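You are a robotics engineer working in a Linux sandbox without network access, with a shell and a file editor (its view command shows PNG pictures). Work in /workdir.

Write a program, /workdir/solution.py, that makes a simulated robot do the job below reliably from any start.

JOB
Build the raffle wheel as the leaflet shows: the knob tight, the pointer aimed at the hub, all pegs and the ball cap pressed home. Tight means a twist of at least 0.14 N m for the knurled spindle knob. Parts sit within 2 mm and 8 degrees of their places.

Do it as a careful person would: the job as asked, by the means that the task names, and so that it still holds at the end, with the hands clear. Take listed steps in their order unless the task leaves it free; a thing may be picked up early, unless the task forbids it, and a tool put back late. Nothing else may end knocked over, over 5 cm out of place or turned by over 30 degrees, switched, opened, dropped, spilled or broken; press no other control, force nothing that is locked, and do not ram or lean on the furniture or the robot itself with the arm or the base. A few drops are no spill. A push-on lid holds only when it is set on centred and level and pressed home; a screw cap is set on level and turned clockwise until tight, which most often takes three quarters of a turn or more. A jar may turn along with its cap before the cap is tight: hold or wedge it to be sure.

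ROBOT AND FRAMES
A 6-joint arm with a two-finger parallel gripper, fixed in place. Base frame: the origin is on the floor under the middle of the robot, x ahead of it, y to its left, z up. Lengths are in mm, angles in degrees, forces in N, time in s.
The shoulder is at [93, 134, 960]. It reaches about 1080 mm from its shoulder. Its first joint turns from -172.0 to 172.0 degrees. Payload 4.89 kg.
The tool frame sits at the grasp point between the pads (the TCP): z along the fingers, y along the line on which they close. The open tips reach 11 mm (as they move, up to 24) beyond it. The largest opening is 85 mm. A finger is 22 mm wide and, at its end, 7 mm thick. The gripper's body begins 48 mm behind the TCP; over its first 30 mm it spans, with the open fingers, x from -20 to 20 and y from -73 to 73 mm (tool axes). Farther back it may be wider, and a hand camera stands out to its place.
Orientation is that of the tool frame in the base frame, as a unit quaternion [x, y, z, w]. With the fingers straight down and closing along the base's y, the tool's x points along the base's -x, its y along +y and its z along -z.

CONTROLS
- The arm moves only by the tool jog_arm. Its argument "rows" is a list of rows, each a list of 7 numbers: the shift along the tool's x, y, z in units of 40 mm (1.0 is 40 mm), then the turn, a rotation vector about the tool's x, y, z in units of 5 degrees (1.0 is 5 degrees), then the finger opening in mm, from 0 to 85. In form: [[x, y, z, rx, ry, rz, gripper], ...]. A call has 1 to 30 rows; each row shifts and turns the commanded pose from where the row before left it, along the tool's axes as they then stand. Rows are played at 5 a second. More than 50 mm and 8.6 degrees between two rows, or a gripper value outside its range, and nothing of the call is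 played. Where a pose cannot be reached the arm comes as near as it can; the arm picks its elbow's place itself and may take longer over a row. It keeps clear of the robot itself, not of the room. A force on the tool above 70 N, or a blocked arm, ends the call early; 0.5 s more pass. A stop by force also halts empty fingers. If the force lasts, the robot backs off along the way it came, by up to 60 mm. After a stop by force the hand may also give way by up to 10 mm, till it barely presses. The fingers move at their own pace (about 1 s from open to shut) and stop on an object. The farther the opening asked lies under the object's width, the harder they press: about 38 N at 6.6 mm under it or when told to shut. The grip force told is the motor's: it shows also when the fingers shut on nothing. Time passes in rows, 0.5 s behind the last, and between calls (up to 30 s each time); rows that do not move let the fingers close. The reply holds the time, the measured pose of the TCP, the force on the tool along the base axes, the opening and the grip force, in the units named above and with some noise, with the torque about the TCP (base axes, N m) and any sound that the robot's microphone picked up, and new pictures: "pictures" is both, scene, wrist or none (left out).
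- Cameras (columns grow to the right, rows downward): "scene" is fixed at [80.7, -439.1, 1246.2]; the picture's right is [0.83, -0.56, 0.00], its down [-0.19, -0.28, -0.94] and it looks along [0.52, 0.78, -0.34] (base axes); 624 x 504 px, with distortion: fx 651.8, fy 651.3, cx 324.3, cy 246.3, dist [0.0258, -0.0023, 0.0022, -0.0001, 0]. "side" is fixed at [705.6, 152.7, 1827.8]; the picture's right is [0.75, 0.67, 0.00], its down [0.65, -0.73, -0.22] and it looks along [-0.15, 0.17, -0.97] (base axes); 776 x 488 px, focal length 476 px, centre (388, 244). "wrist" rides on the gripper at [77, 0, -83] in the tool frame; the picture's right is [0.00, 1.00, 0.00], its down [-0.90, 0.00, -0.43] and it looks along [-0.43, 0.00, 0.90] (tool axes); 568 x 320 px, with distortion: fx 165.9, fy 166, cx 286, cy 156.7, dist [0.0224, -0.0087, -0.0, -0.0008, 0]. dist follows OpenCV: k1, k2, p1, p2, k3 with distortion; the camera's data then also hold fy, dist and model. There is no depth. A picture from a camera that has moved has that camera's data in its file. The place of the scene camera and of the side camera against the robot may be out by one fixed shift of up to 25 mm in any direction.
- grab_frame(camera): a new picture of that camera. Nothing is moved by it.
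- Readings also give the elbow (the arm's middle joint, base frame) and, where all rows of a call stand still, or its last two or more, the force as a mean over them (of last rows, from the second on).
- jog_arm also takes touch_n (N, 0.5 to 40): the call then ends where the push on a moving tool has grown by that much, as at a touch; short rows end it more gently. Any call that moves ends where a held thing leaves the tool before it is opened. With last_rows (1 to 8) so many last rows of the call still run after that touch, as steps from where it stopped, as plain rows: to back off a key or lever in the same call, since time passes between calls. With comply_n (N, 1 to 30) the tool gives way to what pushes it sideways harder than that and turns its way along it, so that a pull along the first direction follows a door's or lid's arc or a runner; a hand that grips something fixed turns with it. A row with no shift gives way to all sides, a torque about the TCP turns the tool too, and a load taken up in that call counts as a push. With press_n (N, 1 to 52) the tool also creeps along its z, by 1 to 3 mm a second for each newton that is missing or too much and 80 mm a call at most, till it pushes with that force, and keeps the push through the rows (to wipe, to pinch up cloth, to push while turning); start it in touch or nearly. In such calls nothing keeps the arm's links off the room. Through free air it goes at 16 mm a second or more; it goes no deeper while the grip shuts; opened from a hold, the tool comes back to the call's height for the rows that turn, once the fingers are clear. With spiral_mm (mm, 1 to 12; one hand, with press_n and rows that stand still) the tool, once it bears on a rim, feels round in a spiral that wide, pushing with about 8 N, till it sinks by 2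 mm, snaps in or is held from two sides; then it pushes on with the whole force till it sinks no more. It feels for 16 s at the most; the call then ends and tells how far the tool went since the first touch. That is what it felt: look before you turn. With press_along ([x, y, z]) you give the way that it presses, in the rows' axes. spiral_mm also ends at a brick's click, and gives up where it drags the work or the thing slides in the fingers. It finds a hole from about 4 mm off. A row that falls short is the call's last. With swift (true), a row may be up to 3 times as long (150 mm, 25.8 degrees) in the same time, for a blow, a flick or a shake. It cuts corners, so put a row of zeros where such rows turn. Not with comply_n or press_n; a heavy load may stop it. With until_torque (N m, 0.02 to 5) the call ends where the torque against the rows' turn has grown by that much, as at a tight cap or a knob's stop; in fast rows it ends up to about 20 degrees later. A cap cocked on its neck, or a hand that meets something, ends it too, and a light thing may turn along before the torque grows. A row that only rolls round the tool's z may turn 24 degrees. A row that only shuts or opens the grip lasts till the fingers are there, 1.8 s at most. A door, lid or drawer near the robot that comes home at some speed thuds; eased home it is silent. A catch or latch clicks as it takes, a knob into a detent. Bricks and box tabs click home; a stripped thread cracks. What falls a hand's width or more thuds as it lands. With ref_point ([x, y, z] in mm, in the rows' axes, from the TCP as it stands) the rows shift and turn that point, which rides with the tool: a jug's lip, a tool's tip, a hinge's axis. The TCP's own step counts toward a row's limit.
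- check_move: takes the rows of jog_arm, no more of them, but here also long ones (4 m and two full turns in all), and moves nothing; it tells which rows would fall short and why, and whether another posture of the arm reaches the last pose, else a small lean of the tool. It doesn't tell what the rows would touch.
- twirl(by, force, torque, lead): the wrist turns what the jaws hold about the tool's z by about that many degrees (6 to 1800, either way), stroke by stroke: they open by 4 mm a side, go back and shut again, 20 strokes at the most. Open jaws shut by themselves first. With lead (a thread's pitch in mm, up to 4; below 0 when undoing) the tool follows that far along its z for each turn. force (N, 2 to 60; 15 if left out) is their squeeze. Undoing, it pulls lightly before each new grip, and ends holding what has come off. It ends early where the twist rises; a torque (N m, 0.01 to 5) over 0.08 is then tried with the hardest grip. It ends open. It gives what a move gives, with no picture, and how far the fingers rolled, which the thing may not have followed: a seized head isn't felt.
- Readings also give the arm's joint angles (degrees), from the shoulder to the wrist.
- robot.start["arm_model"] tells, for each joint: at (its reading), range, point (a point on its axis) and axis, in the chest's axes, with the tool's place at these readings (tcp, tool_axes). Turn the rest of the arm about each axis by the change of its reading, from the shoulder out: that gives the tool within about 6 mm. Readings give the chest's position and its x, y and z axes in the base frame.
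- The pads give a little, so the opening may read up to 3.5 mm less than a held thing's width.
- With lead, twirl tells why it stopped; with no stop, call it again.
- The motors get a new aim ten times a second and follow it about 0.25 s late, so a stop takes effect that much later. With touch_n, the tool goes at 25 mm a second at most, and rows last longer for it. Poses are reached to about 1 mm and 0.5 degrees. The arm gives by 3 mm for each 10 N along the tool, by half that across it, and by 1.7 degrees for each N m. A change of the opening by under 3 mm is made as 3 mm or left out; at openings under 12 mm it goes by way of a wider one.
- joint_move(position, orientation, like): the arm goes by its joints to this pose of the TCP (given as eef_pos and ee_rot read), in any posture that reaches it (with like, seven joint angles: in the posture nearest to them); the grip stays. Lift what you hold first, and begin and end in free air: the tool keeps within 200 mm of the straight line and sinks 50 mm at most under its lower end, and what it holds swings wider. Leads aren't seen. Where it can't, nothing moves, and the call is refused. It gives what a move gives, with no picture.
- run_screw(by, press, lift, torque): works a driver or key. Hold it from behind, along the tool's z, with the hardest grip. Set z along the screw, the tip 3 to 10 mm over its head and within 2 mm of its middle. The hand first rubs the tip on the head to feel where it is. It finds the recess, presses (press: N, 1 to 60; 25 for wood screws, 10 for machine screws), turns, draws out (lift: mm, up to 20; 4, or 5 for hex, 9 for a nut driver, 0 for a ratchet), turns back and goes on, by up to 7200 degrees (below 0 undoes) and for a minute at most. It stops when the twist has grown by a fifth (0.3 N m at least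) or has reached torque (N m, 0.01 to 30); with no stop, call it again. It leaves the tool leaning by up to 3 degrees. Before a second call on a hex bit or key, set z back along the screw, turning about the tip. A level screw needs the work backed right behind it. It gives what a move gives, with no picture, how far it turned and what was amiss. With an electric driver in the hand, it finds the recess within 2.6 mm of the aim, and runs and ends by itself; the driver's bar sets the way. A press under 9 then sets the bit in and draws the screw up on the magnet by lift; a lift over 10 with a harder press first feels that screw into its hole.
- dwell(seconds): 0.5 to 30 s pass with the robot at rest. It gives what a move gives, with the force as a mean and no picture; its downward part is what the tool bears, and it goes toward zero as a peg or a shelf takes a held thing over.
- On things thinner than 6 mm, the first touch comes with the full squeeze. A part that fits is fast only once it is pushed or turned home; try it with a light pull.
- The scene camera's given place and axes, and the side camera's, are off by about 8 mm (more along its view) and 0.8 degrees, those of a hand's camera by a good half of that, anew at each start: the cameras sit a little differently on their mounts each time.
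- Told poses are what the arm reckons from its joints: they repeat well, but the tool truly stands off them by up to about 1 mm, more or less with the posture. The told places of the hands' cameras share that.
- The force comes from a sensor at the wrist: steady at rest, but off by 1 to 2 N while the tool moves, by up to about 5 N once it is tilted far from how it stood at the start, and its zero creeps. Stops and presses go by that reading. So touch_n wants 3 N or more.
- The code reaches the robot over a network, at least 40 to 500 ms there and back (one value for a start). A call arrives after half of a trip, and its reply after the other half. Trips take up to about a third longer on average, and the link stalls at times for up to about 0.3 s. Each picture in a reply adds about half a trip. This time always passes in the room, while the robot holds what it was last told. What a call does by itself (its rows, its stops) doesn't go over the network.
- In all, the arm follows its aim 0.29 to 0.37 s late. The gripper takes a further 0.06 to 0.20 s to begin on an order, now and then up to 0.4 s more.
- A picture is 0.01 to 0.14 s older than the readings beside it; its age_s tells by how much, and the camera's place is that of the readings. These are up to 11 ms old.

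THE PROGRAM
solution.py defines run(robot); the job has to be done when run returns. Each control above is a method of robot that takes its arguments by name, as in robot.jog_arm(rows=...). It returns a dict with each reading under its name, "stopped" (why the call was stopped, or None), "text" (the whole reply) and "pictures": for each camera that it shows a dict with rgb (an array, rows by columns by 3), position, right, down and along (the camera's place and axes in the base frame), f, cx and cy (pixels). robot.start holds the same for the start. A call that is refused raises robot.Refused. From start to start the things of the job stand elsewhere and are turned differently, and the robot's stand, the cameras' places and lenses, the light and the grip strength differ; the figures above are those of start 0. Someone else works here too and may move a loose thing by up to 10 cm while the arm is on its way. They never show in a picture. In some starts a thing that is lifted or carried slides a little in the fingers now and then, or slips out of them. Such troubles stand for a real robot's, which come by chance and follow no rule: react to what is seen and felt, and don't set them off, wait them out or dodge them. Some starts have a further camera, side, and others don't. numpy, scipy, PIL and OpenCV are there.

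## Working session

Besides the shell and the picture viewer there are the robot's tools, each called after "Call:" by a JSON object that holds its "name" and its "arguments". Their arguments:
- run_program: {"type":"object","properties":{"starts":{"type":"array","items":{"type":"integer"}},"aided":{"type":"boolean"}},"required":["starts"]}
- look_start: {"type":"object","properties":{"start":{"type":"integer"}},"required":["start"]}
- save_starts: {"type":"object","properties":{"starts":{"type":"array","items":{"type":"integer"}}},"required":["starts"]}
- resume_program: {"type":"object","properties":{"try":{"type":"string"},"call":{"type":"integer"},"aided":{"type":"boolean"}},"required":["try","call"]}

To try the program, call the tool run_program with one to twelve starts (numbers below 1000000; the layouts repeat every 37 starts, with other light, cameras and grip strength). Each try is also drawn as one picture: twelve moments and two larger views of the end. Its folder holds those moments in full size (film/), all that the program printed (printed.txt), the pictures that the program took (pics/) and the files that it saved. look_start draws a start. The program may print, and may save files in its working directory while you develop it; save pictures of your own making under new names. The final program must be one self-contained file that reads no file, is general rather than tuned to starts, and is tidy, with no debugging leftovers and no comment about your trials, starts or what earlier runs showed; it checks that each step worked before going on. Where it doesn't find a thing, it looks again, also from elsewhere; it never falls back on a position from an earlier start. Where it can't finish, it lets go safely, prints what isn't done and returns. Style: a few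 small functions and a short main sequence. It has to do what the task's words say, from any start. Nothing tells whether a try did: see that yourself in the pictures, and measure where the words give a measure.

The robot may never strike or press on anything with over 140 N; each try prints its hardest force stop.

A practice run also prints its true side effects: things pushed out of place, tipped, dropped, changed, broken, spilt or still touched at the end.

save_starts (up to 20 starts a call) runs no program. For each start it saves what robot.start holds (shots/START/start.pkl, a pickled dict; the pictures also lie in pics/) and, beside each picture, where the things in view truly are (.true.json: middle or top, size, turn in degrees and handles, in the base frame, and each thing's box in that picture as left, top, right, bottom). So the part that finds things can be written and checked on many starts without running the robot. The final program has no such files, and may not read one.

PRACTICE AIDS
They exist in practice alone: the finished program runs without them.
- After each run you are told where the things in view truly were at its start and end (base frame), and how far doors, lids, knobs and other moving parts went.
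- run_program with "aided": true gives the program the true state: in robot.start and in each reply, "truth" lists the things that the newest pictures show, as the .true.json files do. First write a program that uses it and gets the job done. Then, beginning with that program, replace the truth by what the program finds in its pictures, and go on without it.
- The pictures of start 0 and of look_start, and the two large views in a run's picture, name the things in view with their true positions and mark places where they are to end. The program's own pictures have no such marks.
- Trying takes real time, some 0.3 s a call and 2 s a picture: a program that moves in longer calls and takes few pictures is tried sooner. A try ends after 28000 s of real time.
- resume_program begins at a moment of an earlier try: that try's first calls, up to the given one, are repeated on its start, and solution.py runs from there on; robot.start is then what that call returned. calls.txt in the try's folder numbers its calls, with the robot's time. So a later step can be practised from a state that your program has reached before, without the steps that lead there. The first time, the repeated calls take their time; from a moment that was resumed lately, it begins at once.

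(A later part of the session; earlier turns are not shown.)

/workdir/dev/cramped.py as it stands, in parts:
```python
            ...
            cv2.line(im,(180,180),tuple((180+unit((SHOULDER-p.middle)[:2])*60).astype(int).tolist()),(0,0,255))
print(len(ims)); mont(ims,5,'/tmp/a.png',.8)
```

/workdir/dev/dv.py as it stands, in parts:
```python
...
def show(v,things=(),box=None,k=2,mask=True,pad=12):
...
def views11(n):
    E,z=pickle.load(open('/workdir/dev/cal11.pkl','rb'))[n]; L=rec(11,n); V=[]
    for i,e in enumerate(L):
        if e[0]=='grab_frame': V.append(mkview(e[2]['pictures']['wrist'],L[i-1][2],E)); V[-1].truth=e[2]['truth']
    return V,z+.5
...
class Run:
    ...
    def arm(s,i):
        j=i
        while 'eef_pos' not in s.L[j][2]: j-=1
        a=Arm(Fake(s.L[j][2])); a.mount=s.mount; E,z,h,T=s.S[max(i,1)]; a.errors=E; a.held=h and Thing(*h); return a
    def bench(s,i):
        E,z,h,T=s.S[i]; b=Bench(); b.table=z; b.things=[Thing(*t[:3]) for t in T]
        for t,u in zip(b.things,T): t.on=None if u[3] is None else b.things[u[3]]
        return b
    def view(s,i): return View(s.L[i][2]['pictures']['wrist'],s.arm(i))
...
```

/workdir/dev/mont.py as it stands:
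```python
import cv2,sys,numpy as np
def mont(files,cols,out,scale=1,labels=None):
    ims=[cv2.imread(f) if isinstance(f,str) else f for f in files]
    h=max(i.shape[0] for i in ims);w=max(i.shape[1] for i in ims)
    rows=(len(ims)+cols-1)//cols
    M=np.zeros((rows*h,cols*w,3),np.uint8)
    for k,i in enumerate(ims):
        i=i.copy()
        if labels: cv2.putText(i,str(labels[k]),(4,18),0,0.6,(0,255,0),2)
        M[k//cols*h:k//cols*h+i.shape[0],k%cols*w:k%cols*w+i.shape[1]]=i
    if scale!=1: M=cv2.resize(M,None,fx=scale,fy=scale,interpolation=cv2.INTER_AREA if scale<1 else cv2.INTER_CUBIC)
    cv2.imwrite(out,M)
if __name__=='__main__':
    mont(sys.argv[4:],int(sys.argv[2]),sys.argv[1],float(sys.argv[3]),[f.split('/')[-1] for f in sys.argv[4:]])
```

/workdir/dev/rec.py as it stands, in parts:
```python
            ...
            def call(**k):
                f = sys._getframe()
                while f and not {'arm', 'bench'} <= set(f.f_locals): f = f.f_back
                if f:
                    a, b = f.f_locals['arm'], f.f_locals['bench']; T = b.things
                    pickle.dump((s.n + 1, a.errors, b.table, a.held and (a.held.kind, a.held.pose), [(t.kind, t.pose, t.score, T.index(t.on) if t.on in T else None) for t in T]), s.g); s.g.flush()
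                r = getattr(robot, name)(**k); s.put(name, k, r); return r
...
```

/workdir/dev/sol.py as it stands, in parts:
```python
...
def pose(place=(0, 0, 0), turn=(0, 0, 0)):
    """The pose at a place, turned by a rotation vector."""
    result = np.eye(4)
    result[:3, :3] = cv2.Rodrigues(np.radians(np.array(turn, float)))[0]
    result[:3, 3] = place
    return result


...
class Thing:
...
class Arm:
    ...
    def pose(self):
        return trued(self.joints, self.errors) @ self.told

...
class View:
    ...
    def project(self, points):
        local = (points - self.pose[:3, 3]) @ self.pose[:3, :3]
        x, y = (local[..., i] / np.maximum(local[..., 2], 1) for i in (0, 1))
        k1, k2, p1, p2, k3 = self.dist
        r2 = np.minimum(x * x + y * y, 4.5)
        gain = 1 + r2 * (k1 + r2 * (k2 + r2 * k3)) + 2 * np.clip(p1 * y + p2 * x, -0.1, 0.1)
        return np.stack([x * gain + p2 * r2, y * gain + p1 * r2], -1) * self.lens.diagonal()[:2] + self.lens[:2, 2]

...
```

Call:
{"name": "run_program", "arguments": {"starts": [118,119,120,121,122,123,124,125,140,141,143,146], "aided": true}}

```text
start 118: the program ran to its end; ended at 1353 s after 734 calls; force stops 0; side effects: none; picture: runs/018_start118/film.png
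truly, at the start (base frame, mm): raffle wheel base middle [400.0, 440.0, 790.0], turned 0.0 degrees; brass thrust collar middle [686.0, 352.0, 755.0], turned 77.0 degrees; number wheel middle [97.0, 398.0, 766.0], turned 9.0 degrees; blue fibre washer middle [433.0, 240.0, 752.0], turned -167.0 degrees; green pillar middle [830.0, 426.0, 765.0], turned -180.0 degrees; brass pointer middle [616.0, 354.0, 755.0], turned 25.0 degrees; knurled spindle knob middle [628.0, 276.0, 760.0], turned 66.0 degrees; wheel peg middle [587.0, 454.0, 756.0], turned 93.0 degrees; wheel peg middle [667.0, 459.0, 772.0], turned 0.0 degrees; wheel peg middle [613.0, 413.0, 756.0], turned -178.0 degrees; wheel peg middle [777.0, 391.0, 756.0], turned -112.0 degrees; wheel peg middle [621.0, 505.0, 772.0], turned 0.0 degrees; wheel peg middle [667.0, 505.0, 772.0], turned 0.0 degrees; wheel peg middle [713.0, 505.0, 772.0], turned 0.0 degrees; wheel peg middle [834.0, 480.0, 756.0], turned -15.0 degrees; wheel peg middle [588.0, 545.0, 756.0], turned -51.0 degrees
truly, at the end (base frame, mm): raffle wheel base middle [400.0, 440.0, 790.0], turned 0.0 degrees; brass thrust collar middle [375.0, 440.0, 776.0], turned 135.0 degrees; number wheel middle [375.0, 440.0, 797.0], turned -1.0 degrees; blue fibre washer middle [375.0, 440.0, 815.0], turned -166.0 degrees; green pillar middle [525.0, 440.0, 786.0], turned -89.0 degrees; brass pointer middle [513.0, 440.0, 806.0], turned 0.0 degrees; knurled spindle knob middle [375.0, 440.0, 829.0], turned 122.0 degrees; wheel peg middle [470.0, 464.0, 801.0], turned 43.0 degrees; wheel peg middle [402.0, 534.0, 801.0], turned 44.0 degrees; wheel peg middle [281.0, 466.0, 801.0], turned 164.0 degrees; wheel peg middle [349.0, 345.0, 801.0], turned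 -45.0 degrees; wheel peg middle [400.0, 345.0, 801.0], turned 16.0 degrees; wheel peg middle [351.0, 534.0, 801.0], turned 45.0 degrees; wheel peg middle [307.0, 510.0, 802.0], turned 60.0 degrees; wheel peg middle [306.0, 371.0, 801.0], turned -43.0 degrees; wheel peg middle [281.0, 415.0, 801.0], turned 168.0 degrees
Setback: the peg cannot be gripped
Setback: the peg is not in the fingers
The raffle wheel is built.
cpu 181

start 119: the program ran to its end; ended at 1473 s after 915 calls; force stops 2, the hardest at 99 N; side effects: none; picture: runs/018_start119/film.png
truly, at the start (base frame, mm): raffle wheel base middle [388.0, 371.0, 790.0], turned 98.0 degrees; brass thrust collar middle [802.0, 397.0, 755.0], turned 153.0 degrees; number wheel middle [82.0, 386.0, 766.0], turned -95.0 degrees; blue fibre washer middle [611.0, 399.0, 752.0], turned -96.0 degrees; green pillar middle [821.0, 474.0, 765.0], turned 155.0 degrees; brass pointer middle [714.0, 347.0, 755.0], turned -19.0 degrees; knurled spindle knob middle [708.0, 258.0, 760.0], turned -132.0 degrees; wheel peg middle [571.0, 469.0, 756.0], turned -105.0 degrees; wheel peg middle [651.0, 367.0, 756.0], turned 85.0 degrees; wheel peg middle [713.0, 459.0, 772.0], turned 0.0 degrees; wheel peg middle [759.0, 459.0, 772.0], turned 0.0 degrees; wheel peg middle [621.0, 505.0, 772.0], turned 0.0 degrees; wheel peg middle [667.0, 505.0, 772.0], turned 0.0 degrees; wheel peg middle [713.0, 505.0, 772.0], turned 0.0 degrees; wheel peg middle [759.0, 505.0, 772.0], turned 0.0 degrees; wheel peg middle [591.0, 552.0, 756.0], turned 157.0 degrees
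truly, at the end (base frame, mm): raffle wheel base middle [386.0, 371.0, 790.0], turned 98.0 degrees; brass thrust collar middle [390.0, 346.0, 776.0], turned -156.0 degrees; number wheel middle [390.0, 346.0, 797.0], turned -112.0 degrees; blue fibre washer middle [389.0, 346.0, 815.0], turned -96.0 degrees; green pillar middle [368.0, 494.0, 786.0], turned -172.0 degrees; brass pointer middle [715.0, 349.0, 755.0], turned -19.0 degrees; knurled spindle knob middle [390.0, 346.0, 829.0], turned -96.0 degrees; wheel peg middle [449.0, 424.0, 801.0], turned -18.0 degrees; wheel peg middle [352.0, 436.0, 801.0], turned 68.0 degrees; wheel peg middle [402.0, 443.0, 801.0], turned 23.0 degrees; wheel peg middle [468.0, 287.0, 801.0], turned 52.0 degrees; wheel peg middle [293.0, 358.0, 801.0], turned 38.0 degrees; wheel peg middle [299.0, 308.0, 801.0], turned 53.0 degrees; wheel peg middle [377.0, 249.0, 801.0], turned 37.0 degrees; wheel peg middle [428.0, 256.0, 801.0], turned 22.0 degrees; wheel peg middle [480.0, 384.0, 801.0], turned -50.0 degrees
Setback: the pillar is not where it was
Setback: the pillar is not where it was
Setback: the base is not where it was
Setback: the base is not where it was
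Setback: the base is not where it was
Setback: the base is not where it was
Setback: the base is not where it was
Not done: pointer, cap
cpu 177

start 120: the program ran to its end; ended at 1605 s after 929 calls; force stops 0; side effects: none; picture: runs/018_start120/film.png
truly, at the start (base frame, mm): raffle wheel base middle [450.0, 490.0, 790.0], turned 0.0 degrees; brass thrust collar middle [790.0, 387.0, 755.0], turned 116.0 degrees; number wheel middle [110.0, 457.0, 766.0], turned 13.0 degrees; blue fibre washer middle [876.0, 545.0, 752.0], turned 80.0 degrees; green pillar middle [726.0, 395.0, 765.0], turned 19.0 degrees; brass pointer middle [702.0, 332.0, 755.0], turned -166.0 degrees; knurled spindle knob middle [777.0, 294.0, 760.0], turned 116.0 degrees; wheel peg middle [649.0, 415.0, 756.0], turned -150.0 degrees; wheel peg middle [710.0, 446.0, 756.0], turned -130.0 degrees; wheel peg middle [796.0, 461.0, 756.0], turned 48.0 degrees; wheel peg middle [940.0, 565.0, 756.0], turned 119.0 degrees; wheel peg middle [671.0, 555.0, 772.0], turned 0.0 degrees; wheel peg middle [717.0, 555.0, 772.0], turned 0.0 degrees; wheel peg middle [763.0, 555.0, 772.0], turned 0.0 degrees; wheel peg middle [882.0, 479.0, 756.0], turned 91.0 degrees; wheel peg middle [671.0, 601.0, 772.0], turned 0.0 degrees
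truly, at the end (base frame, mm): raffle wheel base middle [450.0, 490.0, 790.0], turned 0.0 degrees; brass thrust collar middle [425.0, 490.0, 776.0], turned 157.0 degrees; number wheel middle [425.0, 490.0, 797.0], turned 30.0 degrees; blue fibre washer middle [425.0, 490.0, 815.0], turned -156.0 degrees; green pillar middle [575.0, 490.0, 786.0], turned -1.0 degrees; brass pointer middle [564.0, 490.0, 806.0], turned 0.0 degrees; knurled spindle knob middle [425.0, 490.0, 829.0], turned -178.0 degrees; wheel peg middle [494.0, 420.0, 802.0], turned -92.0 degrees; wheel peg middle [450.0, 395.0, 801.0], turned -31.0 degrees; wheel peg middle [331.0, 516.0, 801.0], turned 150.0 degrees; wheel peg middle [400.0, 395.0, 801.0], turned 16.0 degrees; wheel peg middle [331.0, 465.0, 801.0], turned 45.0 degrees; wheel peg middle [356.0, 559.0, 801.0], turned 45.0 degrees; wheel peg middle [451.0, 584.0, 801.0], turned 31.0 degrees; wheel peg middle [356.0, 421.0, 801.0], turned 165.0 degrees; wheel peg middle [520.0, 464.0, 801.0], turned 0.0 degrees
Setback: the base is not where it was
Setback: the washer did not go home
The raffle wheel is built.
cpu 156

start 121: the program ran to its end; ended at 1818 s after 1130 calls; force stops 0; side effects: none; picture: runs/018_start121/film.png
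truly, at the start (base frame, mm): raffle wheel base middle [379.0, 485.0, 790.0], turned -1.0 degrees; brass thrust collar middle [598.0, 383.0, 755.0], turned -89.0 degrees; number wheel middle [69.0, 450.0, 766.0], turned -11.0 degrees; blue fibre washer middle [850.0, 572.0, 752.0], turned -2.0 degrees; green pillar middle [441.0, 325.0, 765.0], turned -151.0 degrees; brass pointer middle [721.0, 368.0, 755.0], turned 12.0 degrees; knurled spindle knob middle [795.0, 387.0, 760.0], turned -129.0 degrees; wheel peg middle [599.0, 473.0, 756.0], turned -158.0 degrees; wheel peg middle [568.0, 343.0, 756.0], turned 173.0 degrees; wheel peg middle [675.0, 424.0, 756.0], turned 147.0 degrees; wheel peg middle [719.0, 453.0, 756.0], turned -97.0 degrees; wheel peg middle [621.0, 555.0, 772.0], turned 0.0 degrees; wheel peg middle [667.0, 555.0, 772.0], turned 0.0 degrees; wheel peg middle [713.0, 555.0, 772.0], turned 0.0 degrees; wheel peg middle [841.0, 500.0, 756.0], turned 170.0 degrees; wheel peg middle [621.0, 601.0, 772.0], turned 0.0 degrees
truly, at the end (base frame, mm): raffle wheel base middle [380.0, 485.0, 790.0], turned -1.0 degrees; brass thrust collar middle [355.0, 486.0, 776.0], turned -28.0 degrees; number wheel middle [355.0, 485.0, 797.0], turned 2.0 degrees; blue fibre washer middle [355.0, 485.0, 815.0], turned -38.0 degrees; green pillar middle [441.0, 325.0, 765.0], turned -151.0 degrees; brass pointer middle [721.0, 368.0, 755.0], turned 12.0 degrees; knurled spindle knob middle [355.0, 485.0, 829.0], turned -115.0 degrees; wheel peg middle [70.0, 449.0, 756.0], turned -109.0 degrees; wheel peg middle [284.0, 552.0, 800.0], turned -176.0 degrees; wheel peg middle [377.0, 581.0, 801.0], turned 167.0 degrees; wheel peg middle [71.0, 449.0, 767.0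], turned -108.0 degrees; wheel peg middle [260.0, 508.0, 801.0], turned -13.0 degrees; wheel peg middle [261.0, 457.0, 801.0], turned 3.0 degrees; wheel peg middle [383.0, 392.0, 802.0], turned -44.0 degrees; wheel peg middle [450.0, 463.0, 801.0], turned 152.0 degrees; wheel peg middle [449.0, 514.0, 801.0], turned -14.0 degrees
Setback: the peg did not snap home
Setback: the peg did not go home
Setback: the peg is not where it was
Setback: the peg did not go home
Setback: no peg was found
Setback: the peg cannot be gripped
Setback: the peg is not in the fingers
Not done: peg, pillar, pointer, cap
cpu 256

start 122: the program ran to its end; ended at 1270 s after 763 calls; force stops 0; side effects: none; picture: runs/018_start122/film.png
truly, at the start (base frame, mm): raffle wheel base middle [506.0, 435.0, 790.0], turned -1.0 degrees; brass thrust collar middle [615.0, 242.0, 755.0], turned 4.0 degrees; number wheel middle [163.0, 407.0, 766.0], turned -58.0 degrees; blue fibre washer middle [554.0, 257.0, 752.0], turned -66.0 degrees; green pillar middle [697.0, 408.0, 765.0], turned 15.0 degrees; brass pointer middle [868.0, 389.0, 755.0], turned 122.0 degrees; knurled spindle knob middle [854.0, 246.0, 760.0], turned -61.0 degrees; wheel peg middle [765.0, 374.0, 756.0], turned 174.0 degrees; wheel peg middle [767.0, 459.0, 772.0], turned 0.0 degrees; wheel peg middle [794.0, 300.0, 756.0], turned -2.0 degrees; wheel peg middle [996.0, 386.0, 756.0], turned -34.0 degrees; wheel peg middle [721.0, 505.0, 772.0], turned 0.0 degrees; wheel peg middle [767.0, 505.0, 772.0], turned 0.0 degrees; wheel peg middle [813.0, 505.0, 772.0], turned 0.0 degrees; wheel peg middle [954.0, 485.0, 756.0], turned 42.0 degrees; wheel peg middle [721.0, 551.0, 772.0], turned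 0.0 degrees
truly, at the end (base frame, mm): raffle wheel base middle [505.0, 435.0, 790.0], turned -1.0 degrees; brass thrust collar middle [480.0, 435.0, 776.0], turned 64.0 degrees; number wheel middle [480.0, 436.0, 797.0], turned -92.0 degrees; blue fibre washer middle [480.0, 436.0, 815.0], turned -34.0 degrees; green pillar middle [630.0, 433.0, 786.0], turned -1.0 degrees; brass pointer middle [619.0, 433.0, 806.0], turned -1.0 degrees; knurled spindle knob middle [480.0, 436.0, 829.0], turned -58.0 degrees; wheel peg middle [574.0, 407.0, 801.0], turned 37.0 degrees; wheel peg middle [459.0, 532.0, 801.0], turned 28.0 degrees; wheel peg middle [502.0, 340.0, 801.0], turned -79.0 degrees; wheel peg middle [408.0, 370.0, 801.0], turned -33.0 degrees; wheel peg middle [576.0, 457.0, 801.0], turned 13.0 degrees; wheel peg middle [451.0, 343.0, 801.0], turned 12.0 degrees; wheel peg middle [387.0, 465.0, 801.0], turned 42.0 degrees; wheel peg middle [547.0, 364.0, 801.0], turned -58.0 degrees; wheel peg middle [414.0, 508.0, 801.0], turned 28.0 degrees
The raffle wheel is built.
cpu 93

start 123: the program ran to its end; ended at 1803 s after 933 calls; force stops 0; side effects: none; picture: runs/018_start123/film.png
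truly, at the start (base frame, mm): raffle wheel base middle [450.0, 490.0, 790.0], turned 0.0 degrees; brass thrust collar middle [696.0, 315.0, 755.0], turned -49.0 degrees; number wheel middle [86.0, 451.0, 766.0], turned 4.0 degrees; blue fibre washer middle [878.0, 427.0, 752.0], turned -122.0 degrees; green pillar middle [481.0, 302.0, 765.0], turned 23.0 degrees; brass pointer middle [730.0, 425.0, 755.0], turned 32.0 degrees; knurled spindle knob middle [841.0, 319.0, 760.0], turned -108.0 degrees; wheel peg middle [648.0, 453.0, 756.0], turned 119.0 degrees; wheel peg middle [653.0, 392.0, 756.0], turned 19.0 degrees; wheel peg middle [763.0, 509.0, 772.0], turned 0.0 degrees; wheel peg middle [790.0, 427.0, 756.0], turned -180.0 degrees; wheel peg middle [631.0, 518.0, 756.0], turned -101.0 degrees; wheel peg middle [717.0, 555.0, 772.0], turned 0.0 degrees; wheel peg middle [763.0, 555.0, 772.0], turned 0.0 degrees; wheel peg middle [902.0, 511.0, 756.0], turned 170.0 degrees; wheel peg middle [632.0, 586.0, 756.0], turned 162.0 degrees
truly, at the end (base frame, mm): raffle wheel base middle [450.0, 489.0, 790.0], turned 0.0 degrees; brass thrust collar middle [425.0, 489.0, 776.0], turned 1.0 degrees; number wheel middle [425.0, 489.0, 797.0], turned -1.0 degrees; blue fibre washer middle [425.0, 489.0, 815.0], turned -45.0 degrees; green pillar middle [574.0, 490.0, 786.0], turned 0.0 degrees; brass pointer middle [563.0, 490.0, 806.0], turned 0.0 degrees; knurled spindle knob middle [425.0, 489.0, 829.0], turned -100.0 degrees; wheel peg middle [401.0, 584.0, 801.0], turned 138.0 degrees; wheel peg middle [449.0, 394.0, 801.0], turned -72.0 degrees; wheel peg middle [519.0, 463.0, 801.0], turned 28.0 degrees; wheel peg middle [520.0, 513.0, 800.0], turned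 -15.0 degrees; wheel peg middle [493.0, 419.0, 801.0], turned -45.0 degrees; wheel peg middle [452.0, 583.0, 801.0], turned -1.0 degrees; wheel peg middle [331.0, 516.0, 801.0], turned 59.0 degrees; wheel peg middle [330.0, 465.0, 800.0], turned -179.0 degrees; wheel peg middle [398.0, 395.0, 801.0], turned -16.0 degrees
Setback: the base is not where it was
Setback: the base is not where it was
The raffle wheel is built.
cpu 137

start 124: the program ran to its end; ended at 1446 s after 859 calls; force stops 0; side effects: none; picture: runs/018_start124/film.png
truly, at the start (base frame, mm): raffle wheel base middle [453.0, 432.0, 790.0], turned -1.0 degrees; brass thrust collar middle [720.0, 303.0, 755.0], turned 0.0 degrees; number wheel middle [100.0, 429.0, 766.0], turned 3.0 degrees; blue fibre washer middle [524.0, 249.0, 752.0], turned -33.0 degrees; green pillar middle [676.0, 253.0, 765.0], turned 135.0 degrees; brass pointer middle [716.0, 364.0, 755.0], turned 20.0 degrees; knurled spindle knob middle [840.0, 275.0, 760.0], turned -83.0 degrees; wheel peg middle [688.0, 421.0, 756.0], turned -77.0 degrees; wheel peg middle [787.0, 410.0, 756.0], turned -178.0 degrees; wheel peg middle [763.0, 459.0, 772.0], turned 0.0 degrees; wheel peg middle [865.0, 467.0, 756.0], turned -91.0 degrees; wheel peg middle [641.0, 518.0, 756.0], turned 62.0 degrees; wheel peg middle [717.0, 505.0, 772.0], turned 0.0 degrees; wheel peg middle [763.0, 505.0, 772.0], turned 0.0 degrees; wheel peg middle [809.0, 505.0, 772.0], turned 0.0 degrees; wheel peg middle [671.0, 551.0, 772.0], turned 0.0 degrees
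truly, at the end (base frame, mm): raffle wheel base middle [452.0, 432.0, 790.0], turned -1.0 degrees; brass thrust collar middle [428.0, 433.0, 776.0], turned 49.0 degrees; number wheel middle [428.0, 433.0, 797.0], turned 1.0 degrees; blue fibre washer middle [428.0, 432.0, 815.0], turned 34.0 degrees; green pillar middle [578.0, 430.0, 786.0], turned 179.0 degrees; brass pointer middle [566.0, 431.0, 806.0], turned -1.0 degrees; knurled spindle knob middle [427.0, 433.0, 829.0], turned -65.0 degrees; wheel peg middle [522.0, 459.0, 801.0], turned -12.0 degrees; wheel peg middle [498.0, 364.0, 802.0], turned 78.0 degrees; wheel peg middle [358.0, 501.0, 801.0], turned 77.0 degrees; wheel peg middle [523.0, 408.0, 802.0], turned -164.0 degrees; wheel peg middle [403.0, 338.0, 801.0], turned -90.0 degrees; wheel peg middle [359.0, 363.0, 801.0], turned 45.0 degrees; wheel peg middle [333.0, 457.0, 801.0], turned 60.0 degrees; wheel peg middle [454.0, 338.0, 801.0], turned 61.0 degrees; wheel peg middle [452.0, 527.0, 801.0], turned -15.0 degrees
Setback: the peg is not where it was
Setback: the peg is not in the fingers
The raffle wheel is built.
cpu 197

start 125: the program ran to its end; ended at 1773 s after 958 calls; force stops 0; side effects: none; picture: runs/018_start125/film.png
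truly, at the start (base frame, mm): raffle wheel base middle [400.0, 440.0, 790.0], turned 0.0 degrees; brass thrust collar middle [622.0, 257.0, 755.0], turned -150.0 degrees; number wheel middle [84.0, 383.0, 766.0], turned 15.0 degrees; blue fibre washer middle [882.0, 521.0, 752.0], turned 10.0 degrees; green pillar middle [552.0, 265.0, 765.0], turned -140.0 degrees; brass pointer middle [770.0, 361.0, 755.0], turned 10.0 degrees; knurled spindle knob middle [663.0, 349.0, 760.0], turned -131.0 degrees; wheel peg middle [592.0, 406.0, 756.0], turned 166.0 degrees; wheel peg middle [670.0, 407.0, 756.0], turned -165.0 degrees; wheel peg middle [713.0, 459.0, 772.0], turned 0.0 degrees; wheel peg middle [852.0, 442.0, 756.0], turned -180.0 degrees; wheel peg middle [621.0, 505.0, 772.0], turned 0.0 degrees; wheel peg middle [667.0, 505.0, 772.0], turned 0.0 degrees; wheel peg middle [713.0, 505.0, 772.0], turned 0.0 degrees; wheel peg middle [805.0, 439.0, 756.0], turned -58.0 degrees; wheel peg middle [621.0, 551.0, 772.0], turned 0.0 degrees
truly, at the end (base frame, mm): raffle wheel base middle [400.0, 440.0, 790.0], turned 0.0 degrees; brass thrust collar middle [375.0, 440.0, 776.0], turned -94.0 degrees; number wheel middle [375.0, 440.0, 797.0], turned 0.0 degrees; blue fibre washer middle [375.0, 440.0, 815.0], turned -56.0 degrees; green pillar middle [525.0, 440.0, 786.0], turned -180.0 degrees; brass pointer middle [768.0, 360.0, 755.0], turned 10.0 degrees; knurled spindle knob middle [375.0, 440.0, 829.0], turned -67.0 degrees; wheel peg middle [306.0, 509.0, 800.0], turned 180.0 degrees; wheel peg middle [400.0, 535.0, 800.0], turned 137.0 degrees; wheel peg middle [470.0, 466.0, 801.0], turned 45.0 degrees; wheel peg middle [281.0, 465.0, 801.0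], turned 136.0 degrees; wheel peg middle [350.0, 535.0, 801.0], turned 15.0 degrees; wheel peg middle [470.0, 415.0, 801.0], turned -15.0 degrees; wheel peg middle [307.0, 371.0, 801.0], turned -44.0 degrees; wheel peg middle [350.0, 346.0, 801.0], turned -180.0 degrees; wheel peg middle [444.0, 510.0, 801.0], turned -15.0 degrees
Setback: the base is not where it was
Setback: the base is not where it was
Setback: the base is not where it was
Setback: the base is not where it was
Setback: the base is not where it was
Setback: the base is not where it was
Setback: the base is not where it was
Not done: pointer, cap
cpu 174

start 140: the program ran to its end; ended at 1706 s after 1019 calls; force stops 0; side effects: none; picture: runs/018_start140/film.png
truly, at the start (base frame, mm): raffle wheel base middle [500.0, 431.0, 790.0], turned -2.0 degrees; brass thrust collar middle [886.0, 309.0, 755.0], turned 172.0 degrees; number wheel middle [148.0, 364.0, 766.0], turned -77.0 degrees; blue fibre washer middle [948.0, 513.0, 752.0], turned -140.0 degrees; green pillar middle [694.0, 264.0, 765.0], turned 160.0 degrees; brass pointer middle [810.0, 363.0, 755.0], turned 16.0 degrees; knurled spindle knob middle [745.0, 279.0, 760.0], turned 92.0 degrees; wheel peg middle [733.0, 350.0, 756.0], turned -180.0 degrees; wheel peg middle [767.0, 459.0, 772.0], turned 0.0 degrees; wheel peg middle [750.0, 398.0, 756.0], turned -45.0 degrees; wheel peg middle [886.0, 367.0, 756.0], turned 163.0 degrees; wheel peg middle [721.0, 505.0, 772.0], turned 0.0 degrees; wheel peg middle [767.0, 505.0, 772.0], turned 0.0 degrees; wheel peg middle [813.0, 505.0, 772.0], turned 0.0 degrees; wheel peg middle [931.0, 497.0, 757.0], turned -77.0 degrees; wheel peg middle [684.0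, 537.0, 756.0], turned -88.0 degrees
truly, at the end (base frame, mm): raffle wheel base middle [500.0, 431.0, 790.0], turned -2.0 degrees; brass thrust collar middle [476.0, 432.0, 776.0], turned -141.0 degrees; number wheel middle [476.0, 432.0, 797.0], turned -92.0 degrees; blue fibre washer middle [476.0, 432.0, 815.0], turned 31.0 degrees; green pillar middle [625.0, 426.0, 786.0], turned 178.0 degrees; brass pointer middle [809.0, 362.0, 755.0], turned 14.0 degrees; knurled spindle knob middle [475.0, 432.0, 829.0], turned 97.0 degrees; wheel peg middle [569.0, 404.0, 801.0], turned -81.0 degrees; wheel peg middle [547.0, 499.0, 801.0], turned 43.0 degrees; wheel peg middle [498.0, 337.0, 801.0], turned -26.0 degrees; wheel peg middle [382.0, 461.0, 801.0], turned -167.0 degrees; wheel peg middle [447.0, 339.0, 801.0], turned 28.0 degrees; wheel peg middle [380.0, 410.0, 801.0], turned 13.0 degrees; wheel peg middle [409.0, 504.0, 801.0], turned -2.0 degrees; wheel peg middle [542.0, 361.0, 801.0], turned -167.0 degrees; wheel peg middle [404.0, 366.0, 801.0], turned 132.0 degrees
Setback: the base is not where it was
Setback: the peg did not snap home
Setback: the peg is not where it was
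Setback: the base is not where it was
Setback: the base is not where it was
Setback: the base is not where it was
Setback: the base is not where it was
Not done: pointer, cap
cpu 235

start 141: the program ran to its end; ended at 1752 s after 1091 calls; force stops 0; side effects: none; picture: runs/018_start141/film.png
truly, at the start (base frame, mm): raffle wheel base middle [350.0, 540.0, 790.0], turned 0.0 degrees; brass thrust collar middle [829.0, 395.0, 755.0], turned -120.0 degrees; number wheel middle [-22.0, 547.0, 766.0], turned -90.0 degrees; blue fibre washer middle [558.0, 471.0, 752.0], turned -42.0 degrees; green pillar middle [563.0, 377.0, 765.0], turned -143.0 degrees; brass pointer middle [692.0, 481.0, 755.0], turned 98.0 degrees; knurled spindle knob middle [745.0, 489.0, 760.0], turned 2.0 degrees; wheel peg middle [571.0, 559.0, 772.0], turned 0.0 degrees; wheel peg middle [617.0, 559.0, 772.0], turned 0.0 degrees; wheel peg middle [663.0, 559.0, 772.0], turned 0.0 degrees; wheel peg middle [618.0, 436.0, 756.0], turned 75.0 degrees; wheel peg middle [532.0, 591.0, 756.0], turned 14.0 degrees; wheel peg middle [617.0, 605.0, 772.0], turned 0.0 degrees; wheel peg middle [663.0, 605.0, 772.0], turned 0.0 degrees; wheel peg middle [709.0, 605.0, 772.0], turned 0.0 degrees; wheel peg middle [534.0, 623.0, 756.0], turned 124.0 degrees
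truly, at the end (base frame, mm): raffle wheel base middle [350.0, 540.0, 790.0], turned 0.0 degrees; brass thrust collar middle [325.0, 540.0, 776.0], turned -48.0 degrees; number wheel middle [326.0, 540.0, 797.0], turned -93.0 degrees; blue fibre washer middle [325.0, 540.0, 815.0], turned 16.0 degrees; green pillar middle [476.0, 540.0, 786.0], turned -90.0 degrees; brass pointer middle [464.0, 540.0, 806.0], turned 0.0 degrees; knurled spindle knob middle [325.0, 540.0, 829.0], turned 171.0 degrees; wheel peg middle [305.0, 636.0, 800.0], turned 10.0 degrees; wheel peg middle [230.0, 520.0, 801.0], turned -17.0 degrees; wheel peg middle [419.0, 509.0, 801.0], turned -19.0 degrees; wheel peg middle [295.0, 447.0, 801.0], turned 178.0 degrees; wheel peg middle [356.0, 633.0, 801.0], turned -1.0 degrees; wheel peg middle [253.0, 475.0, 801.0], turned -17.0 degrees; wheel peg middle [399.0, 605.0, 801.0], turned -4.0 degrees; wheel peg middle [421.0, 560.0, 801.0], turned -4.0 degrees; wheel peg middle [232.0, 570.0, 801.0], turned 178.0 degrees
Setback: stopped in row 23: the held thing left the tool; the commanded pose is now the measured one
Setback: the peg is not in the fingers
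Setback: the base is not where it was
Setback: the base is not where it was
Setback: the base is not where it was
Setback: the base is not where it was
The raffle wheel is built.
cpu 204

start 143: the program ran to its end; ended at 1296 s after 748 calls; force stops 0; side effects: none; picture: runs/018_start143/film.png
truly, at the start (base frame, mm): raffle wheel base middle [700.0, -134.0, 790.0], turned -135.0 degrees; brass thrust collar middle [531.0, -19.0, 755.0], turned -54.0 degrees; number wheel middle [927.0, 151.0, 766.0], turned -148.0 degrees; blue fibre washer middle [462.0, -80.0, 752.0], turned -138.0 degrees; green pillar middle [446.0, -526.0, 765.0], turned -138.0 degrees; brass pointer middle [486.0, -225.0, 755.0], turned 84.0 degrees; knurled spindle knob middle [356.0, -285.0, 760.0], turned 110.0 degrees; wheel peg middle [565.0, -274.0, 756.0], turned 51.0 degrees; wheel peg middle [525.0, -337.0, 772.0], turned -135.0 degrees; wheel peg middle [385.0, -324.0, 756.0], turned 70.0 degrees; wheel peg middle [380.0, -392.0, 756.0], turned 157.0 degrees; wheel peg middle [593.0, -292.0, 756.0], turned 105.0 degrees; wheel peg middle [557.0, -369.0, 772.0], turned -135.0 degrees; wheel peg middle [525.0, -402.0, 772.0], turned -135.0 degrees; wheel peg middle [492.0, -434.0, 772.0], turned -135.0 degrees; wheel peg middle [622.0, -369.0, 772.0], turned -135.0 degrees
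truly, at the end (base frame, mm): raffle wheel base middle [700.0, -134.0, 790.0], turned -135.0 degrees; brass thrust collar middle [717.0, -117.0, 776.0], turned -37.0 degrees; number wheel middle [717.0, -117.0, 797.0], turned -134.0 degrees; blue fibre washer middle [718.0, -117.0, 815.0], turned -83.0 degrees; green pillar middle [446.0, -526.0, 765.0], turned -138.0 degrees; brass pointer middle [486.0, -225.0, 755.0], turned 84.0 degrees; knurled spindle knob middle [394.0, -279.0, 760.0], turned 107.0 degrees; wheel peg middle [565.0, -274.0, 756.0], turned 51.0 degrees; wheel peg middle [525.0, -337.0, 772.0], turned -135.0 degrees; wheel peg middle [385.0, -324.0, 756.0], turned 70.0 degrees; wheel peg middle [380.0, -392.0, 756.0], turned 157.0 degrees; wheel peg middle [593.0, -292.0, 756.0], turned 105.0 degrees; wheel peg middle [557.0, -369.0, 772.0], turned -135.0 degrees; wheel peg middle [525.0, -402.0, 772.0], turned -135.0 degrees; wheel peg middle [492.0, -434.0, 772.0], turned -135.0 degrees; wheel peg middle [622.0, -369.0, 772.0], turned -135.0 degrees
Setback: the collar is not where it was
Setback: stopped in row 4: the held thing left the tool; the commanded pose is now the measured one
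Setback: the knob is not in the fingers
Setback: the knob did not go home
Setback: the knob did not go home
Setback: the knob did not go home
Setback: the knob did not go home
Not done: knob, peg, peg, peg, peg, peg, peg, peg, peg, peg, peg, peg, peg, pillar, pointer, cap
cpu 216

start 146: the program ran to its end; ended at 1385 s after 782 calls; force stops 0; side effects: none; picture: runs/018_start146/film.png
truly, at the start (base frame, mm): raffle wheel base middle [500.0, 440.0, 790.0], turned 0.0 degrees; brass thrust collar middle [939.0, 286.0, 755.0], turned 16.0 degrees; number wheel middle [114.0, 378.0, 766.0], turned 105.0 degrees; blue fibre washer middle [484.0, 257.0, 752.0], turned -71.0 degrees; green pillar middle [620.0, 253.0, 765.0], turned 141.0 degrees; brass pointer middle [848.0, 355.0, 755.0], turned 37.0 degrees; knurled spindle knob middle [797.0, 258.0, 760.0], turned -72.0 degrees; wheel peg middle [721.0, 459.0, 772.0], turned 0.0 degrees; wheel peg middle [784.0, 388.0, 756.0], turned -66.0 degrees; wheel peg middle [848.0, 414.0, 756.0], turned -93.0 degrees; wheel peg middle [962.0, 489.0, 756.0], turned 12.0 degrees; wheel peg middle [691.0, 534.0, 756.0], turned 91.0 degrees; wheel peg middle [767.0, 505.0, 772.0], turned 0.0 degrees; wheel peg middle [813.0, 505.0, 772.0], turned 0.0 degrees; wheel peg middle [976.0, 413.0, 756.0], turned 40.0 degrees; wheel peg middle [721.0, 551.0, 772.0], turned 0.0 degrees
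truly, at the end (base frame, mm): raffle wheel base middle [500.0, 440.0, 790.0], turned 0.0 degrees; brass thrust collar middle [474.0, 440.0, 776.0], turned 89.0 degrees; number wheel middle [474.0, 440.0, 797.0], turned 119.0 degrees; blue fibre washer middle [474.0, 440.0, 815.0], turned -28.0 degrees; green pillar middle [625.0, 439.0, 786.0], turned -180.0 degrees; brass pointer middle [613.0, 440.0, 806.0], turned 0.0 degrees; knurled spindle knob middle [475.0, 440.0, 829.0], turned -62.0 degrees; wheel peg middle [502.0, 534.0, 801.0], turned 28.0 degrees; wheel peg middle [404.0, 372.0, 801.0], turned -32.0 degrees; wheel peg middle [447.0, 346.0, 801.0], turned -46.0 degrees; wheel peg middle [569.0, 413.0, 801.0], turned -70.0 degrees; wheel peg middle [380.0, 467.0, 802.0], turned 161.0 degrees; wheel peg middle [406.0, 510.0, 801.0], turned 59.0 degrees; wheel peg middle [569.0, 464.0, 801.0], turned 29.0 degrees; wheel peg middle [379.0, 416.0, 801.0], turned 123.0 degrees; wheel peg middle [545.0, 508.0, 801.0], turned 0.0 degrees
The raffle wheel is built.
cpu 90
```

```bash
cd /workdir; cp -r src /workdir/dev/src_018; for d in runs/018_*; do echo "== $d"; grep -B2 SETBACK $d/dbg.txt | cut -c1-170 | grep -v '^--'; done
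```

```text
== runs/018_start118
[538 1006] peg [588.78 543.72 756.06] True cost inf
[538 1006]  stopover inf
[538 1006] SETBACK the peg cannot be gripped
[584 1100]   refresh peg 0.82 [-0.05 -0.15 -0.  ] [-0.02  0.    0.  ]
[585 1102]   grip 0.0 [3.8, 0.7, 10.8] [2.15 0.99 4.47]
[585 1102] SETBACK the peg is not in the fingers
== runs/018_start119
[573 947]   refresh pillar 0.41 [-0.22  0.59 -0.  ] [-0.   0.  -2.1]
[575 949]   refresh pillar 0.39 [ 0.27 -0.29 -0.36] [-0.   -0.    0.51]
[575 949] SETBACK the pillar is not where it was
[615 996] pillar [817.32 467.3  765.7 ] False cost 54.89
[617 1011]   refresh pillar 0.05 [-2.46  1.91 -0.  ] [ 0.   0.  -3.8]
[617 1011] SETBACK the pillar is not where it was
[690 1123]   in hand 0.79 0.8 0.45 [-0.76 -0.    1.11] -0.27
[690 1123]   refresh base 0.34 [-0.77 -0.43 -0.  ] [-0.   -0.    0.02]
[690 1123] SETBACK the base is not where it was
[745 1206]   in hand 0.7 0.79 0.81 [-0.71  0.    0.36] 0.07
[745 1206]   refresh base 0.32 [-0.65 -1.2  -0.  ] [-0. -0.  0.]
[745 1206] SETBACK the base is not where it was
[800 1292]   in hand 0.74 0.76 0.23 [-0.45  0.    0.95] -0.95
[800 1292]   refresh base 0.32 [-0.63 -1.06 -0.  ] [-0.   -0.    0.02]
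[800 1292] SETBACK the base is not where it was
[855 1377]   in hand 0.78 0.8 0.52 [-0.86 -0.    1.18] -0.75
[855 1377]   refresh base 0.33 [-0.35 -0.74 -0.  ] [ 0.   -0.    0.23]
[855 1377] SETBACK the base is not where it was
[910 1462]   in hand 0.7 0.76 0.75 [-0.69  0.    0.4 ] 0.8
[910 1462]   refresh base 0.32 [-0.37 -0.78 -0.  ] [ 0.   -0.    0.12]
[910 1462] SETBACK the base is not where it was
== runs/018_start120
[123 223]   in hand 0.61 0.74 0.83 [-0.77  0.    0.04] 2.63
[123 223]   refresh base 0.39 [-18.42  -1.59  -0.  ] [0.   0.   0.21]
[123 223] SETBACK the base is not where it was
[249 417]    slide 9 16.38 [-1.2, 0.1, 3.4]
[249 417]    try 0.6 300 False [ 0.4   0.   16.38] [-1.2, 0.1, 3.4]
[250 419] SETBACK the washer did not go home
== runs/018_start121
[270 588]    press 48 1.96 46.5 
[271 589]    press 48 1.86 48.9 
[272 591] SETBACK the peg did not snap home
[433 824]    press 8 3.8 9.9 
[433 824]    try 1.2 300 False [1.05 0.19 3.95] [1.3, -3.9, 12.4]
[434 825] SETBACK the peg did not go home
[478 910]   refresh peg 0.91 [-1.57  0.37 -0.  ] [2.94 0.   0.  ]
[480 911]   refresh peg 0.49 [-0.03  0.02 -0.03] [-0.01  0.   -0.  ]
[480 911] SETBACK the peg is not where it was
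[718 1241]    press 8 3.38 9.1 
[718 1241]    try 1.2 300 False [0.28 1.26 3.5 ] [-1.5, 3.3, 7.7]
[719 1242] SETBACK the peg did not go home
[1037 1654]    press 22 -4.02 1.0 snap
[1037 1654]    try 0 0 True [-0.6   1.07 -4.02] [1.0, -1.0, 9.5]
[1039 1657] SETBACK no peg was found
[1079 1707] peg [478.94 489.13 776.85] True cost inf
[1079 1707]  stopover inf
[1079 1707] SETBACK the peg cannot be gripped
[1124 1807]   refresh peg 0.45 [-0.19  0.11 -0.03] [ 4.83 -0.   -0.  ]
[1127 1813]   grip 0.0 [1.4, -1.1, 2.9] [-0.21 -1.01 -4.61]
[1127 1813] SETBACK the peg is not in the fingers
== runs/018_start122
== runs/018_start123
[785 1533]   in hand 0.84 0.86 0.24 [-0.49  0.    0.8 ] 0.27
[785 1533]   refresh base 0.37 [-1.47 -3.2   0.  ] [0.   0.   0.93]
[785 1533] SETBACK the base is not where it was
[840 1636]   in hand 0.78 0.83 0.77 [-1.04  0.    0.82] 0.95
[840 1636]   refresh base 0.34 [-1.19 -0.49 -0.  ] [-0.    0.   -0.34]
[840 1636] SETBACK the base is not where it was
== runs/018_start124
[158 424]   refresh peg 0.89 [-0.18 -1.43 -0.  ] [ 0.66 -0.   -0.  ]
[160 425]   refresh peg 0.42 [-0.01 -0.03 -0.  ] [0.14 0.   0.  ]
[160 425] SETBACK the peg is not where it was
[467 913]   refresh peg 0.72 [-0.04  0.09 -0.  ] [0.46 0.   0.  ]
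[468 914]   grip 11.3 [0.0, -0.1, 5.1] [ 0.26 -0.35  0.91]
[468 914] SETBACK the peg is not in the fingers
== runs/018_start125
[623 1198]   in hand 0.69 0.74 0.42 [ 0.14 -0.    0.4 ] -0.98
[623 1198]   refresh base 0.39 [-0.79  1.56 -0.  ] [ 0.   -0.    0.14]
[623 1198] SETBACK the base is not where it was
[678 1292]   in hand 0.71 0.72 0.21 [-0.12 -0.    0.58] -0.64
[678 1292]   refresh base 0.38 [-0.12  2.06 -0.  ] [-0.    0.   -0.12]
[678 1292] SETBACK the base is not where it was
[733 1386]   in hand 0.74 0.78 0.35 [-0.06 -0.    0.71] -0.85
[733 1386]   refresh base 0.37 [-0.93  1.81 -0.  ] [-0.   -0.   -0.18]
[733 1386] SETBACK the base is not where it was
[788 1478]   in hand 0.69 0.79 0.54 [ 0.05 -0.    0.76] -0.73
[788 1478]   refresh base 0.37 [-0.24  2.23 -0.  ] [-0.    0.   -0.35]
[788 1478] SETBACK the base is not where it was
[843 1574]   in hand 0.66 0.78 0.5 [0.03 0.   0.67] 0.17
[843 1574]   refresh base 0.33 [-0.53  1.85 -0.  ] [-0.   -0.   -0.35]
[843 1574] SETBACK the base is not where it was
[898 1670]   in hand 0.67 0.74 0.41 [-0.13  0.    0.91] -0.39
[898 1670]   refresh base 0.37 [-0.53  1.97 -0.  ] [-0.    0.   -0.29]
[898 1670] SETBACK the base is not where it was
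[953 1762]   in hand 0.79 0.79 0.15 [-0.26 -0.    0.7 ] -0.44
[953 1762]   refresh base 0.36 [-0.51 -0.5   0.  ] [-0.    0.   -0.05]
[953 1762] SETBACK the base is not where it was
== runs/018_start140
[135 222]   in hand 0.19 0.62 0.73 [-0.17 -0.    0.39] 3.21
[135 222]   refresh base 0.35 [-4.37 -0.5  -0.  ] [ 0.  -0.   0.2]
[135 222] SETBACK the base is not where it was
[331 700]    press 48 -6.3 -0.8 
[332 701]    press 48 -8.3 -0.9 
[333 703] SETBACK the peg did not snap home
[437 868]  stopover 254.6
[439 885]   refresh peg 0.26 [ 0.71  2.06 -0.  ] [-3.06  0.   -0.  ]
[439 885] SETBACK the peg is not where it was
[849 1439]   in hand 0.75 0.79 0.71 [ 0.65  0.   -0.23] -0.06
[849 1439]   refresh base 0.37 [-0.21  1.63 -0.  ] [ 0.    0.   -0.03]
[849 1439] SETBACK the base is not where it was
[904 1525]   in hand 0.71 0.79 1.1 [-0.66  0.   -0.36] 0.7
[904 1525]   refresh base 0.34 [-1.53  2.46 -0.  ] [-0.  -0.  -0.1]
[904 1525] SETBACK the base is not where it was
[959 1612]   in hand 0.81 0.87 0.66 [0.36 0.   0.32] -0.72
[959 1612]   refresh base 0.37 [-1.38  1.55 -0.  ] [-0.   -0.   -0.07]
[959 1612] SETBACK the base is not where it was
[1014 1697]   in hand 0.73 0.75 0.49 [ 0.46  0.   -0.17] -0.39
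[1014 1697]   refresh base 0.36 [-1.2  2.4 -0. ] [-0.   -0.   -0.02]
[1014 1697] SETBACK the base is not where it was
== runs/018_start141
[164 442]   refresh peg 0.89 [-0.06  0.01  0.  ] [ 0.04  0.   -0.  ]
[165 444]   grip 12.1 [-0.1, 0.9, 2.6] [-0.02  0.57 -1.14]
[167 450] SETBACK stopped in row 23: the held thing left the tool; the commanded pose is now the measured one
[226 572]   refresh peg 0.85 [ 0.02  0.01 -0.  ] [0.01 0.   0.  ]
[227 574]   grip 11.6 [0.4, -0.6, 5.4] [ 0.95 -0.64 -0.39]
[227 574] SETBACK the peg is not in the fingers
[831 1351]   in hand 0.77 0.82 0.44 [-0.69  0.    0.9 ] 0.43
[831 1351]   refresh base 0.37 [-0.58  0.12 -0.  ] [-0.  -0.  -0.1]
[831 1351] SETBACK the base is not where it was
[886 1436]   in hand 0.84 0.88 0.42 [-0.62  0.    0.78] 0.53
[886 1436]   refresh base 0.38 [ 0.26 -0.76 -0.  ] [-0.   -0.   -0.04]
[886 1436] SETBACK the base is not where it was
[941 1526]   in hand 0.76 0.78 0.21 [-0.48  0.    0.86] -0.16
[941 1526]   refresh base 0.38 [-0.6  1.   0. ] [0.   0.   0.01]
[941 1526] SETBACK the base is not where it was
[996 1616]   in hand 0.84 0.86 0.28 [-0.6   0.    0.94] -0.28
[996 1616]   refresh base 0.4 [ 0.32  0.57 -0.  ] [-0.   -0.   -0.06]
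[996 1616] SETBACK the base is not where it was
== runs/018_start143
[75 144]   refresh collar 0.79 [ 0.7   0.66 -0.  ] [ 0. -0. -0.]
[77 146]   refresh collar 0.35 [-0.06 -0.04 -0.11] [ 0. -0. -0.]
[77 146] SETBACK the collar is not where it was
[186 354]   grip 29.5 [-0.1, 0.0, 0.6] [-0.09  0.02  0.18]
[188 356]   in hand 0.7 0.78 0.29 [-0.45  0.    0.59] 1.7
[189 358] SETBACK stopped in row 4: the held thing left the tool; the commanded pose is now the measured one
[233 443]   refresh knob 0.66 [-0.34  0.17 -0.3 ] [ 0. -0. -0.]
[236 449]   grip 29.2 [-0.1, 0.0, 0.5] [ 0.38 -0.19  0.26]
[237 451] SETBACK the knob is not in the fingers
[361 650]    slide 9 10.37 [0.6, -0.1, 1.2]
[361 650]    try 0.6 300 False [ 0.38  0.03 10.36] [0.6, -0.1, 1.2]
[362 651] SETBACK the knob did not go home
[488 862]    slide 9 10.43 [0.2, 0.3, 0.2]
[488 862]    try 0.6 300 False [ 0.2   0.04 10.43] [0.2, 0.3, 0.2]
[489 864] SETBACK the knob did not go home
[615 1073]    slide 9 11.85 [0.5, 0.0, 1.2]
[615 1073]    try 0.6 300 False [-0.14  0.28 11.85] [0.5, 0.0, 1.2]
[616 1074] SETBACK the knob did not go home
[742 1282]    slide 9 11.93 [0.8, -0.5, 0.9]
[742 1282]    try 0.6 300 False [ 0.58  0.19 11.92] [0.8, -0.5, 0.9]
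[743 1284] SETBACK the knob did not go home
== runs/018_start146
```

View /workdir/runs/018_start122/film.png

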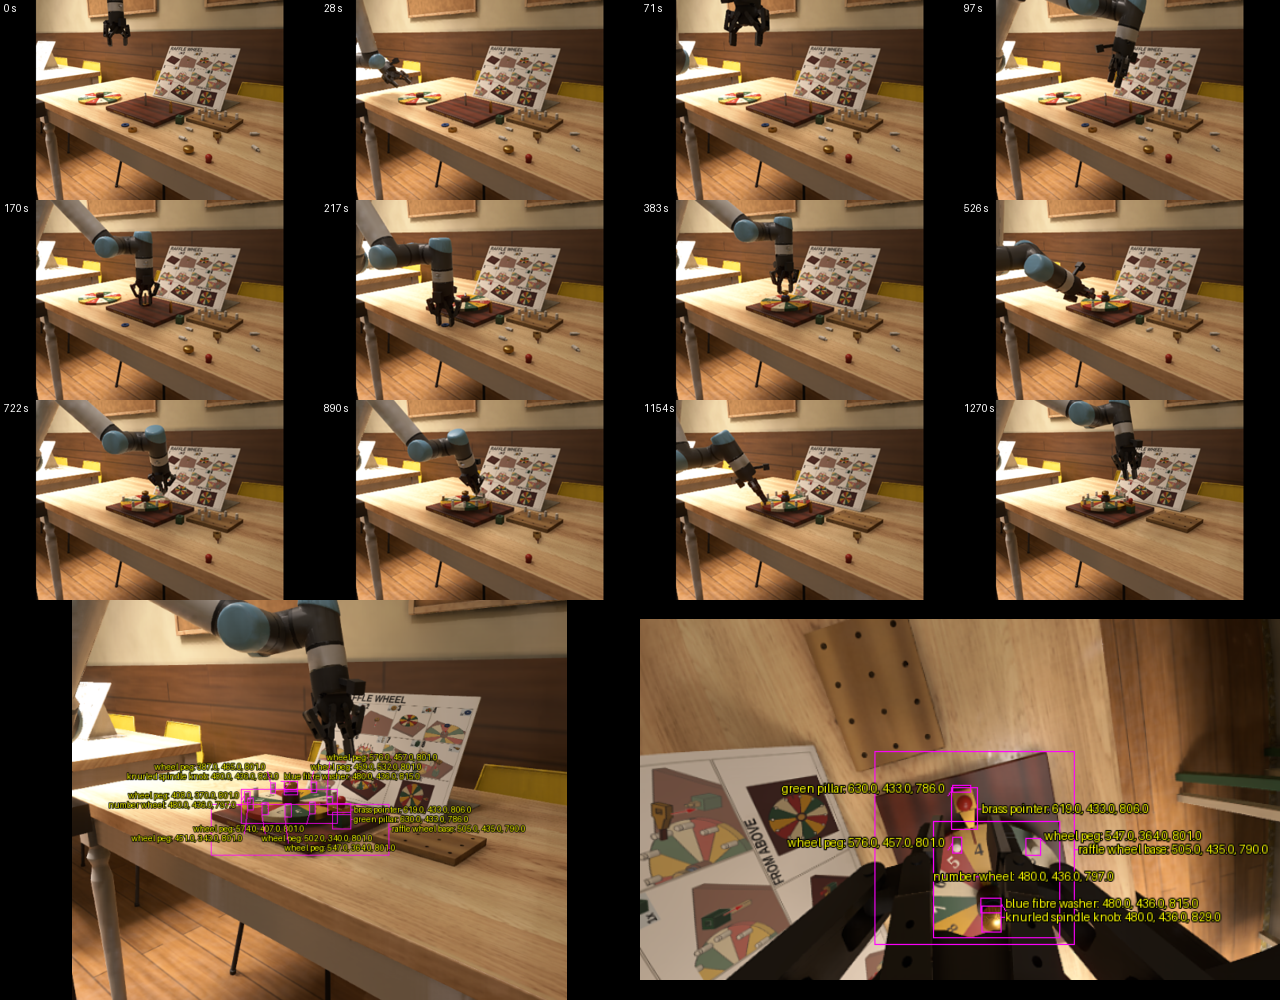

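```bash
cd /workdir && cat > dev/at.py <<'EOF'
"at.py RUN start:call[:kind[:zoom]] ... : pictures with the believed outlines"
import sys; sys.path.insert(0,'/workdir/dev')
from dv import *
ims=[]; C={}
for a in sys.argv[2:]:
    w=a.split(':'); n,i=int(w[0]),int(w[1]); R=C.setdefault(n,None) or Run(int(sys.argv[1]),n); C[n]=R
    while R.L[i][0]!='grab_frame': i-=1
    v=R.view(i); b=R.bench(i); arm=R.arm(i); T=[t for t in b.things if len(w)>2 and w[2] in(t.kind,'all')]
    if len(w)>2 and w[2]=='held': T=[Thing(arm.held.kind,arm.pose@arm.held.pose)]
    if len(w)>3:
        T=[min(T,key=lambda t:norm((t.middle-arm.pose[:3,3])[:2]))]; im=show(v,T if w[3]!='n' else [],box=(lambda c:[*(c-(71,40)),*(c+(71,40))])(v.project(T[0].middle)),k=4,mask=w[3]!='n')
    else: im=show(v,T,k=1,mask=bool(T))
    cv2.putText(im,f'{n}:{i}',(4,14),0,.5,(0,255,255)); ims.append(im)
mont(ims,3,'/tmp/a.png',1)
EOF
python dev/at.py 18 119:690:base 125:623:base 123:785:base 140:849:base 141:831:base 120:123:base 140:135:base 119:575:pillar:z 143:77:collar:z
```

```text
(no output)
```

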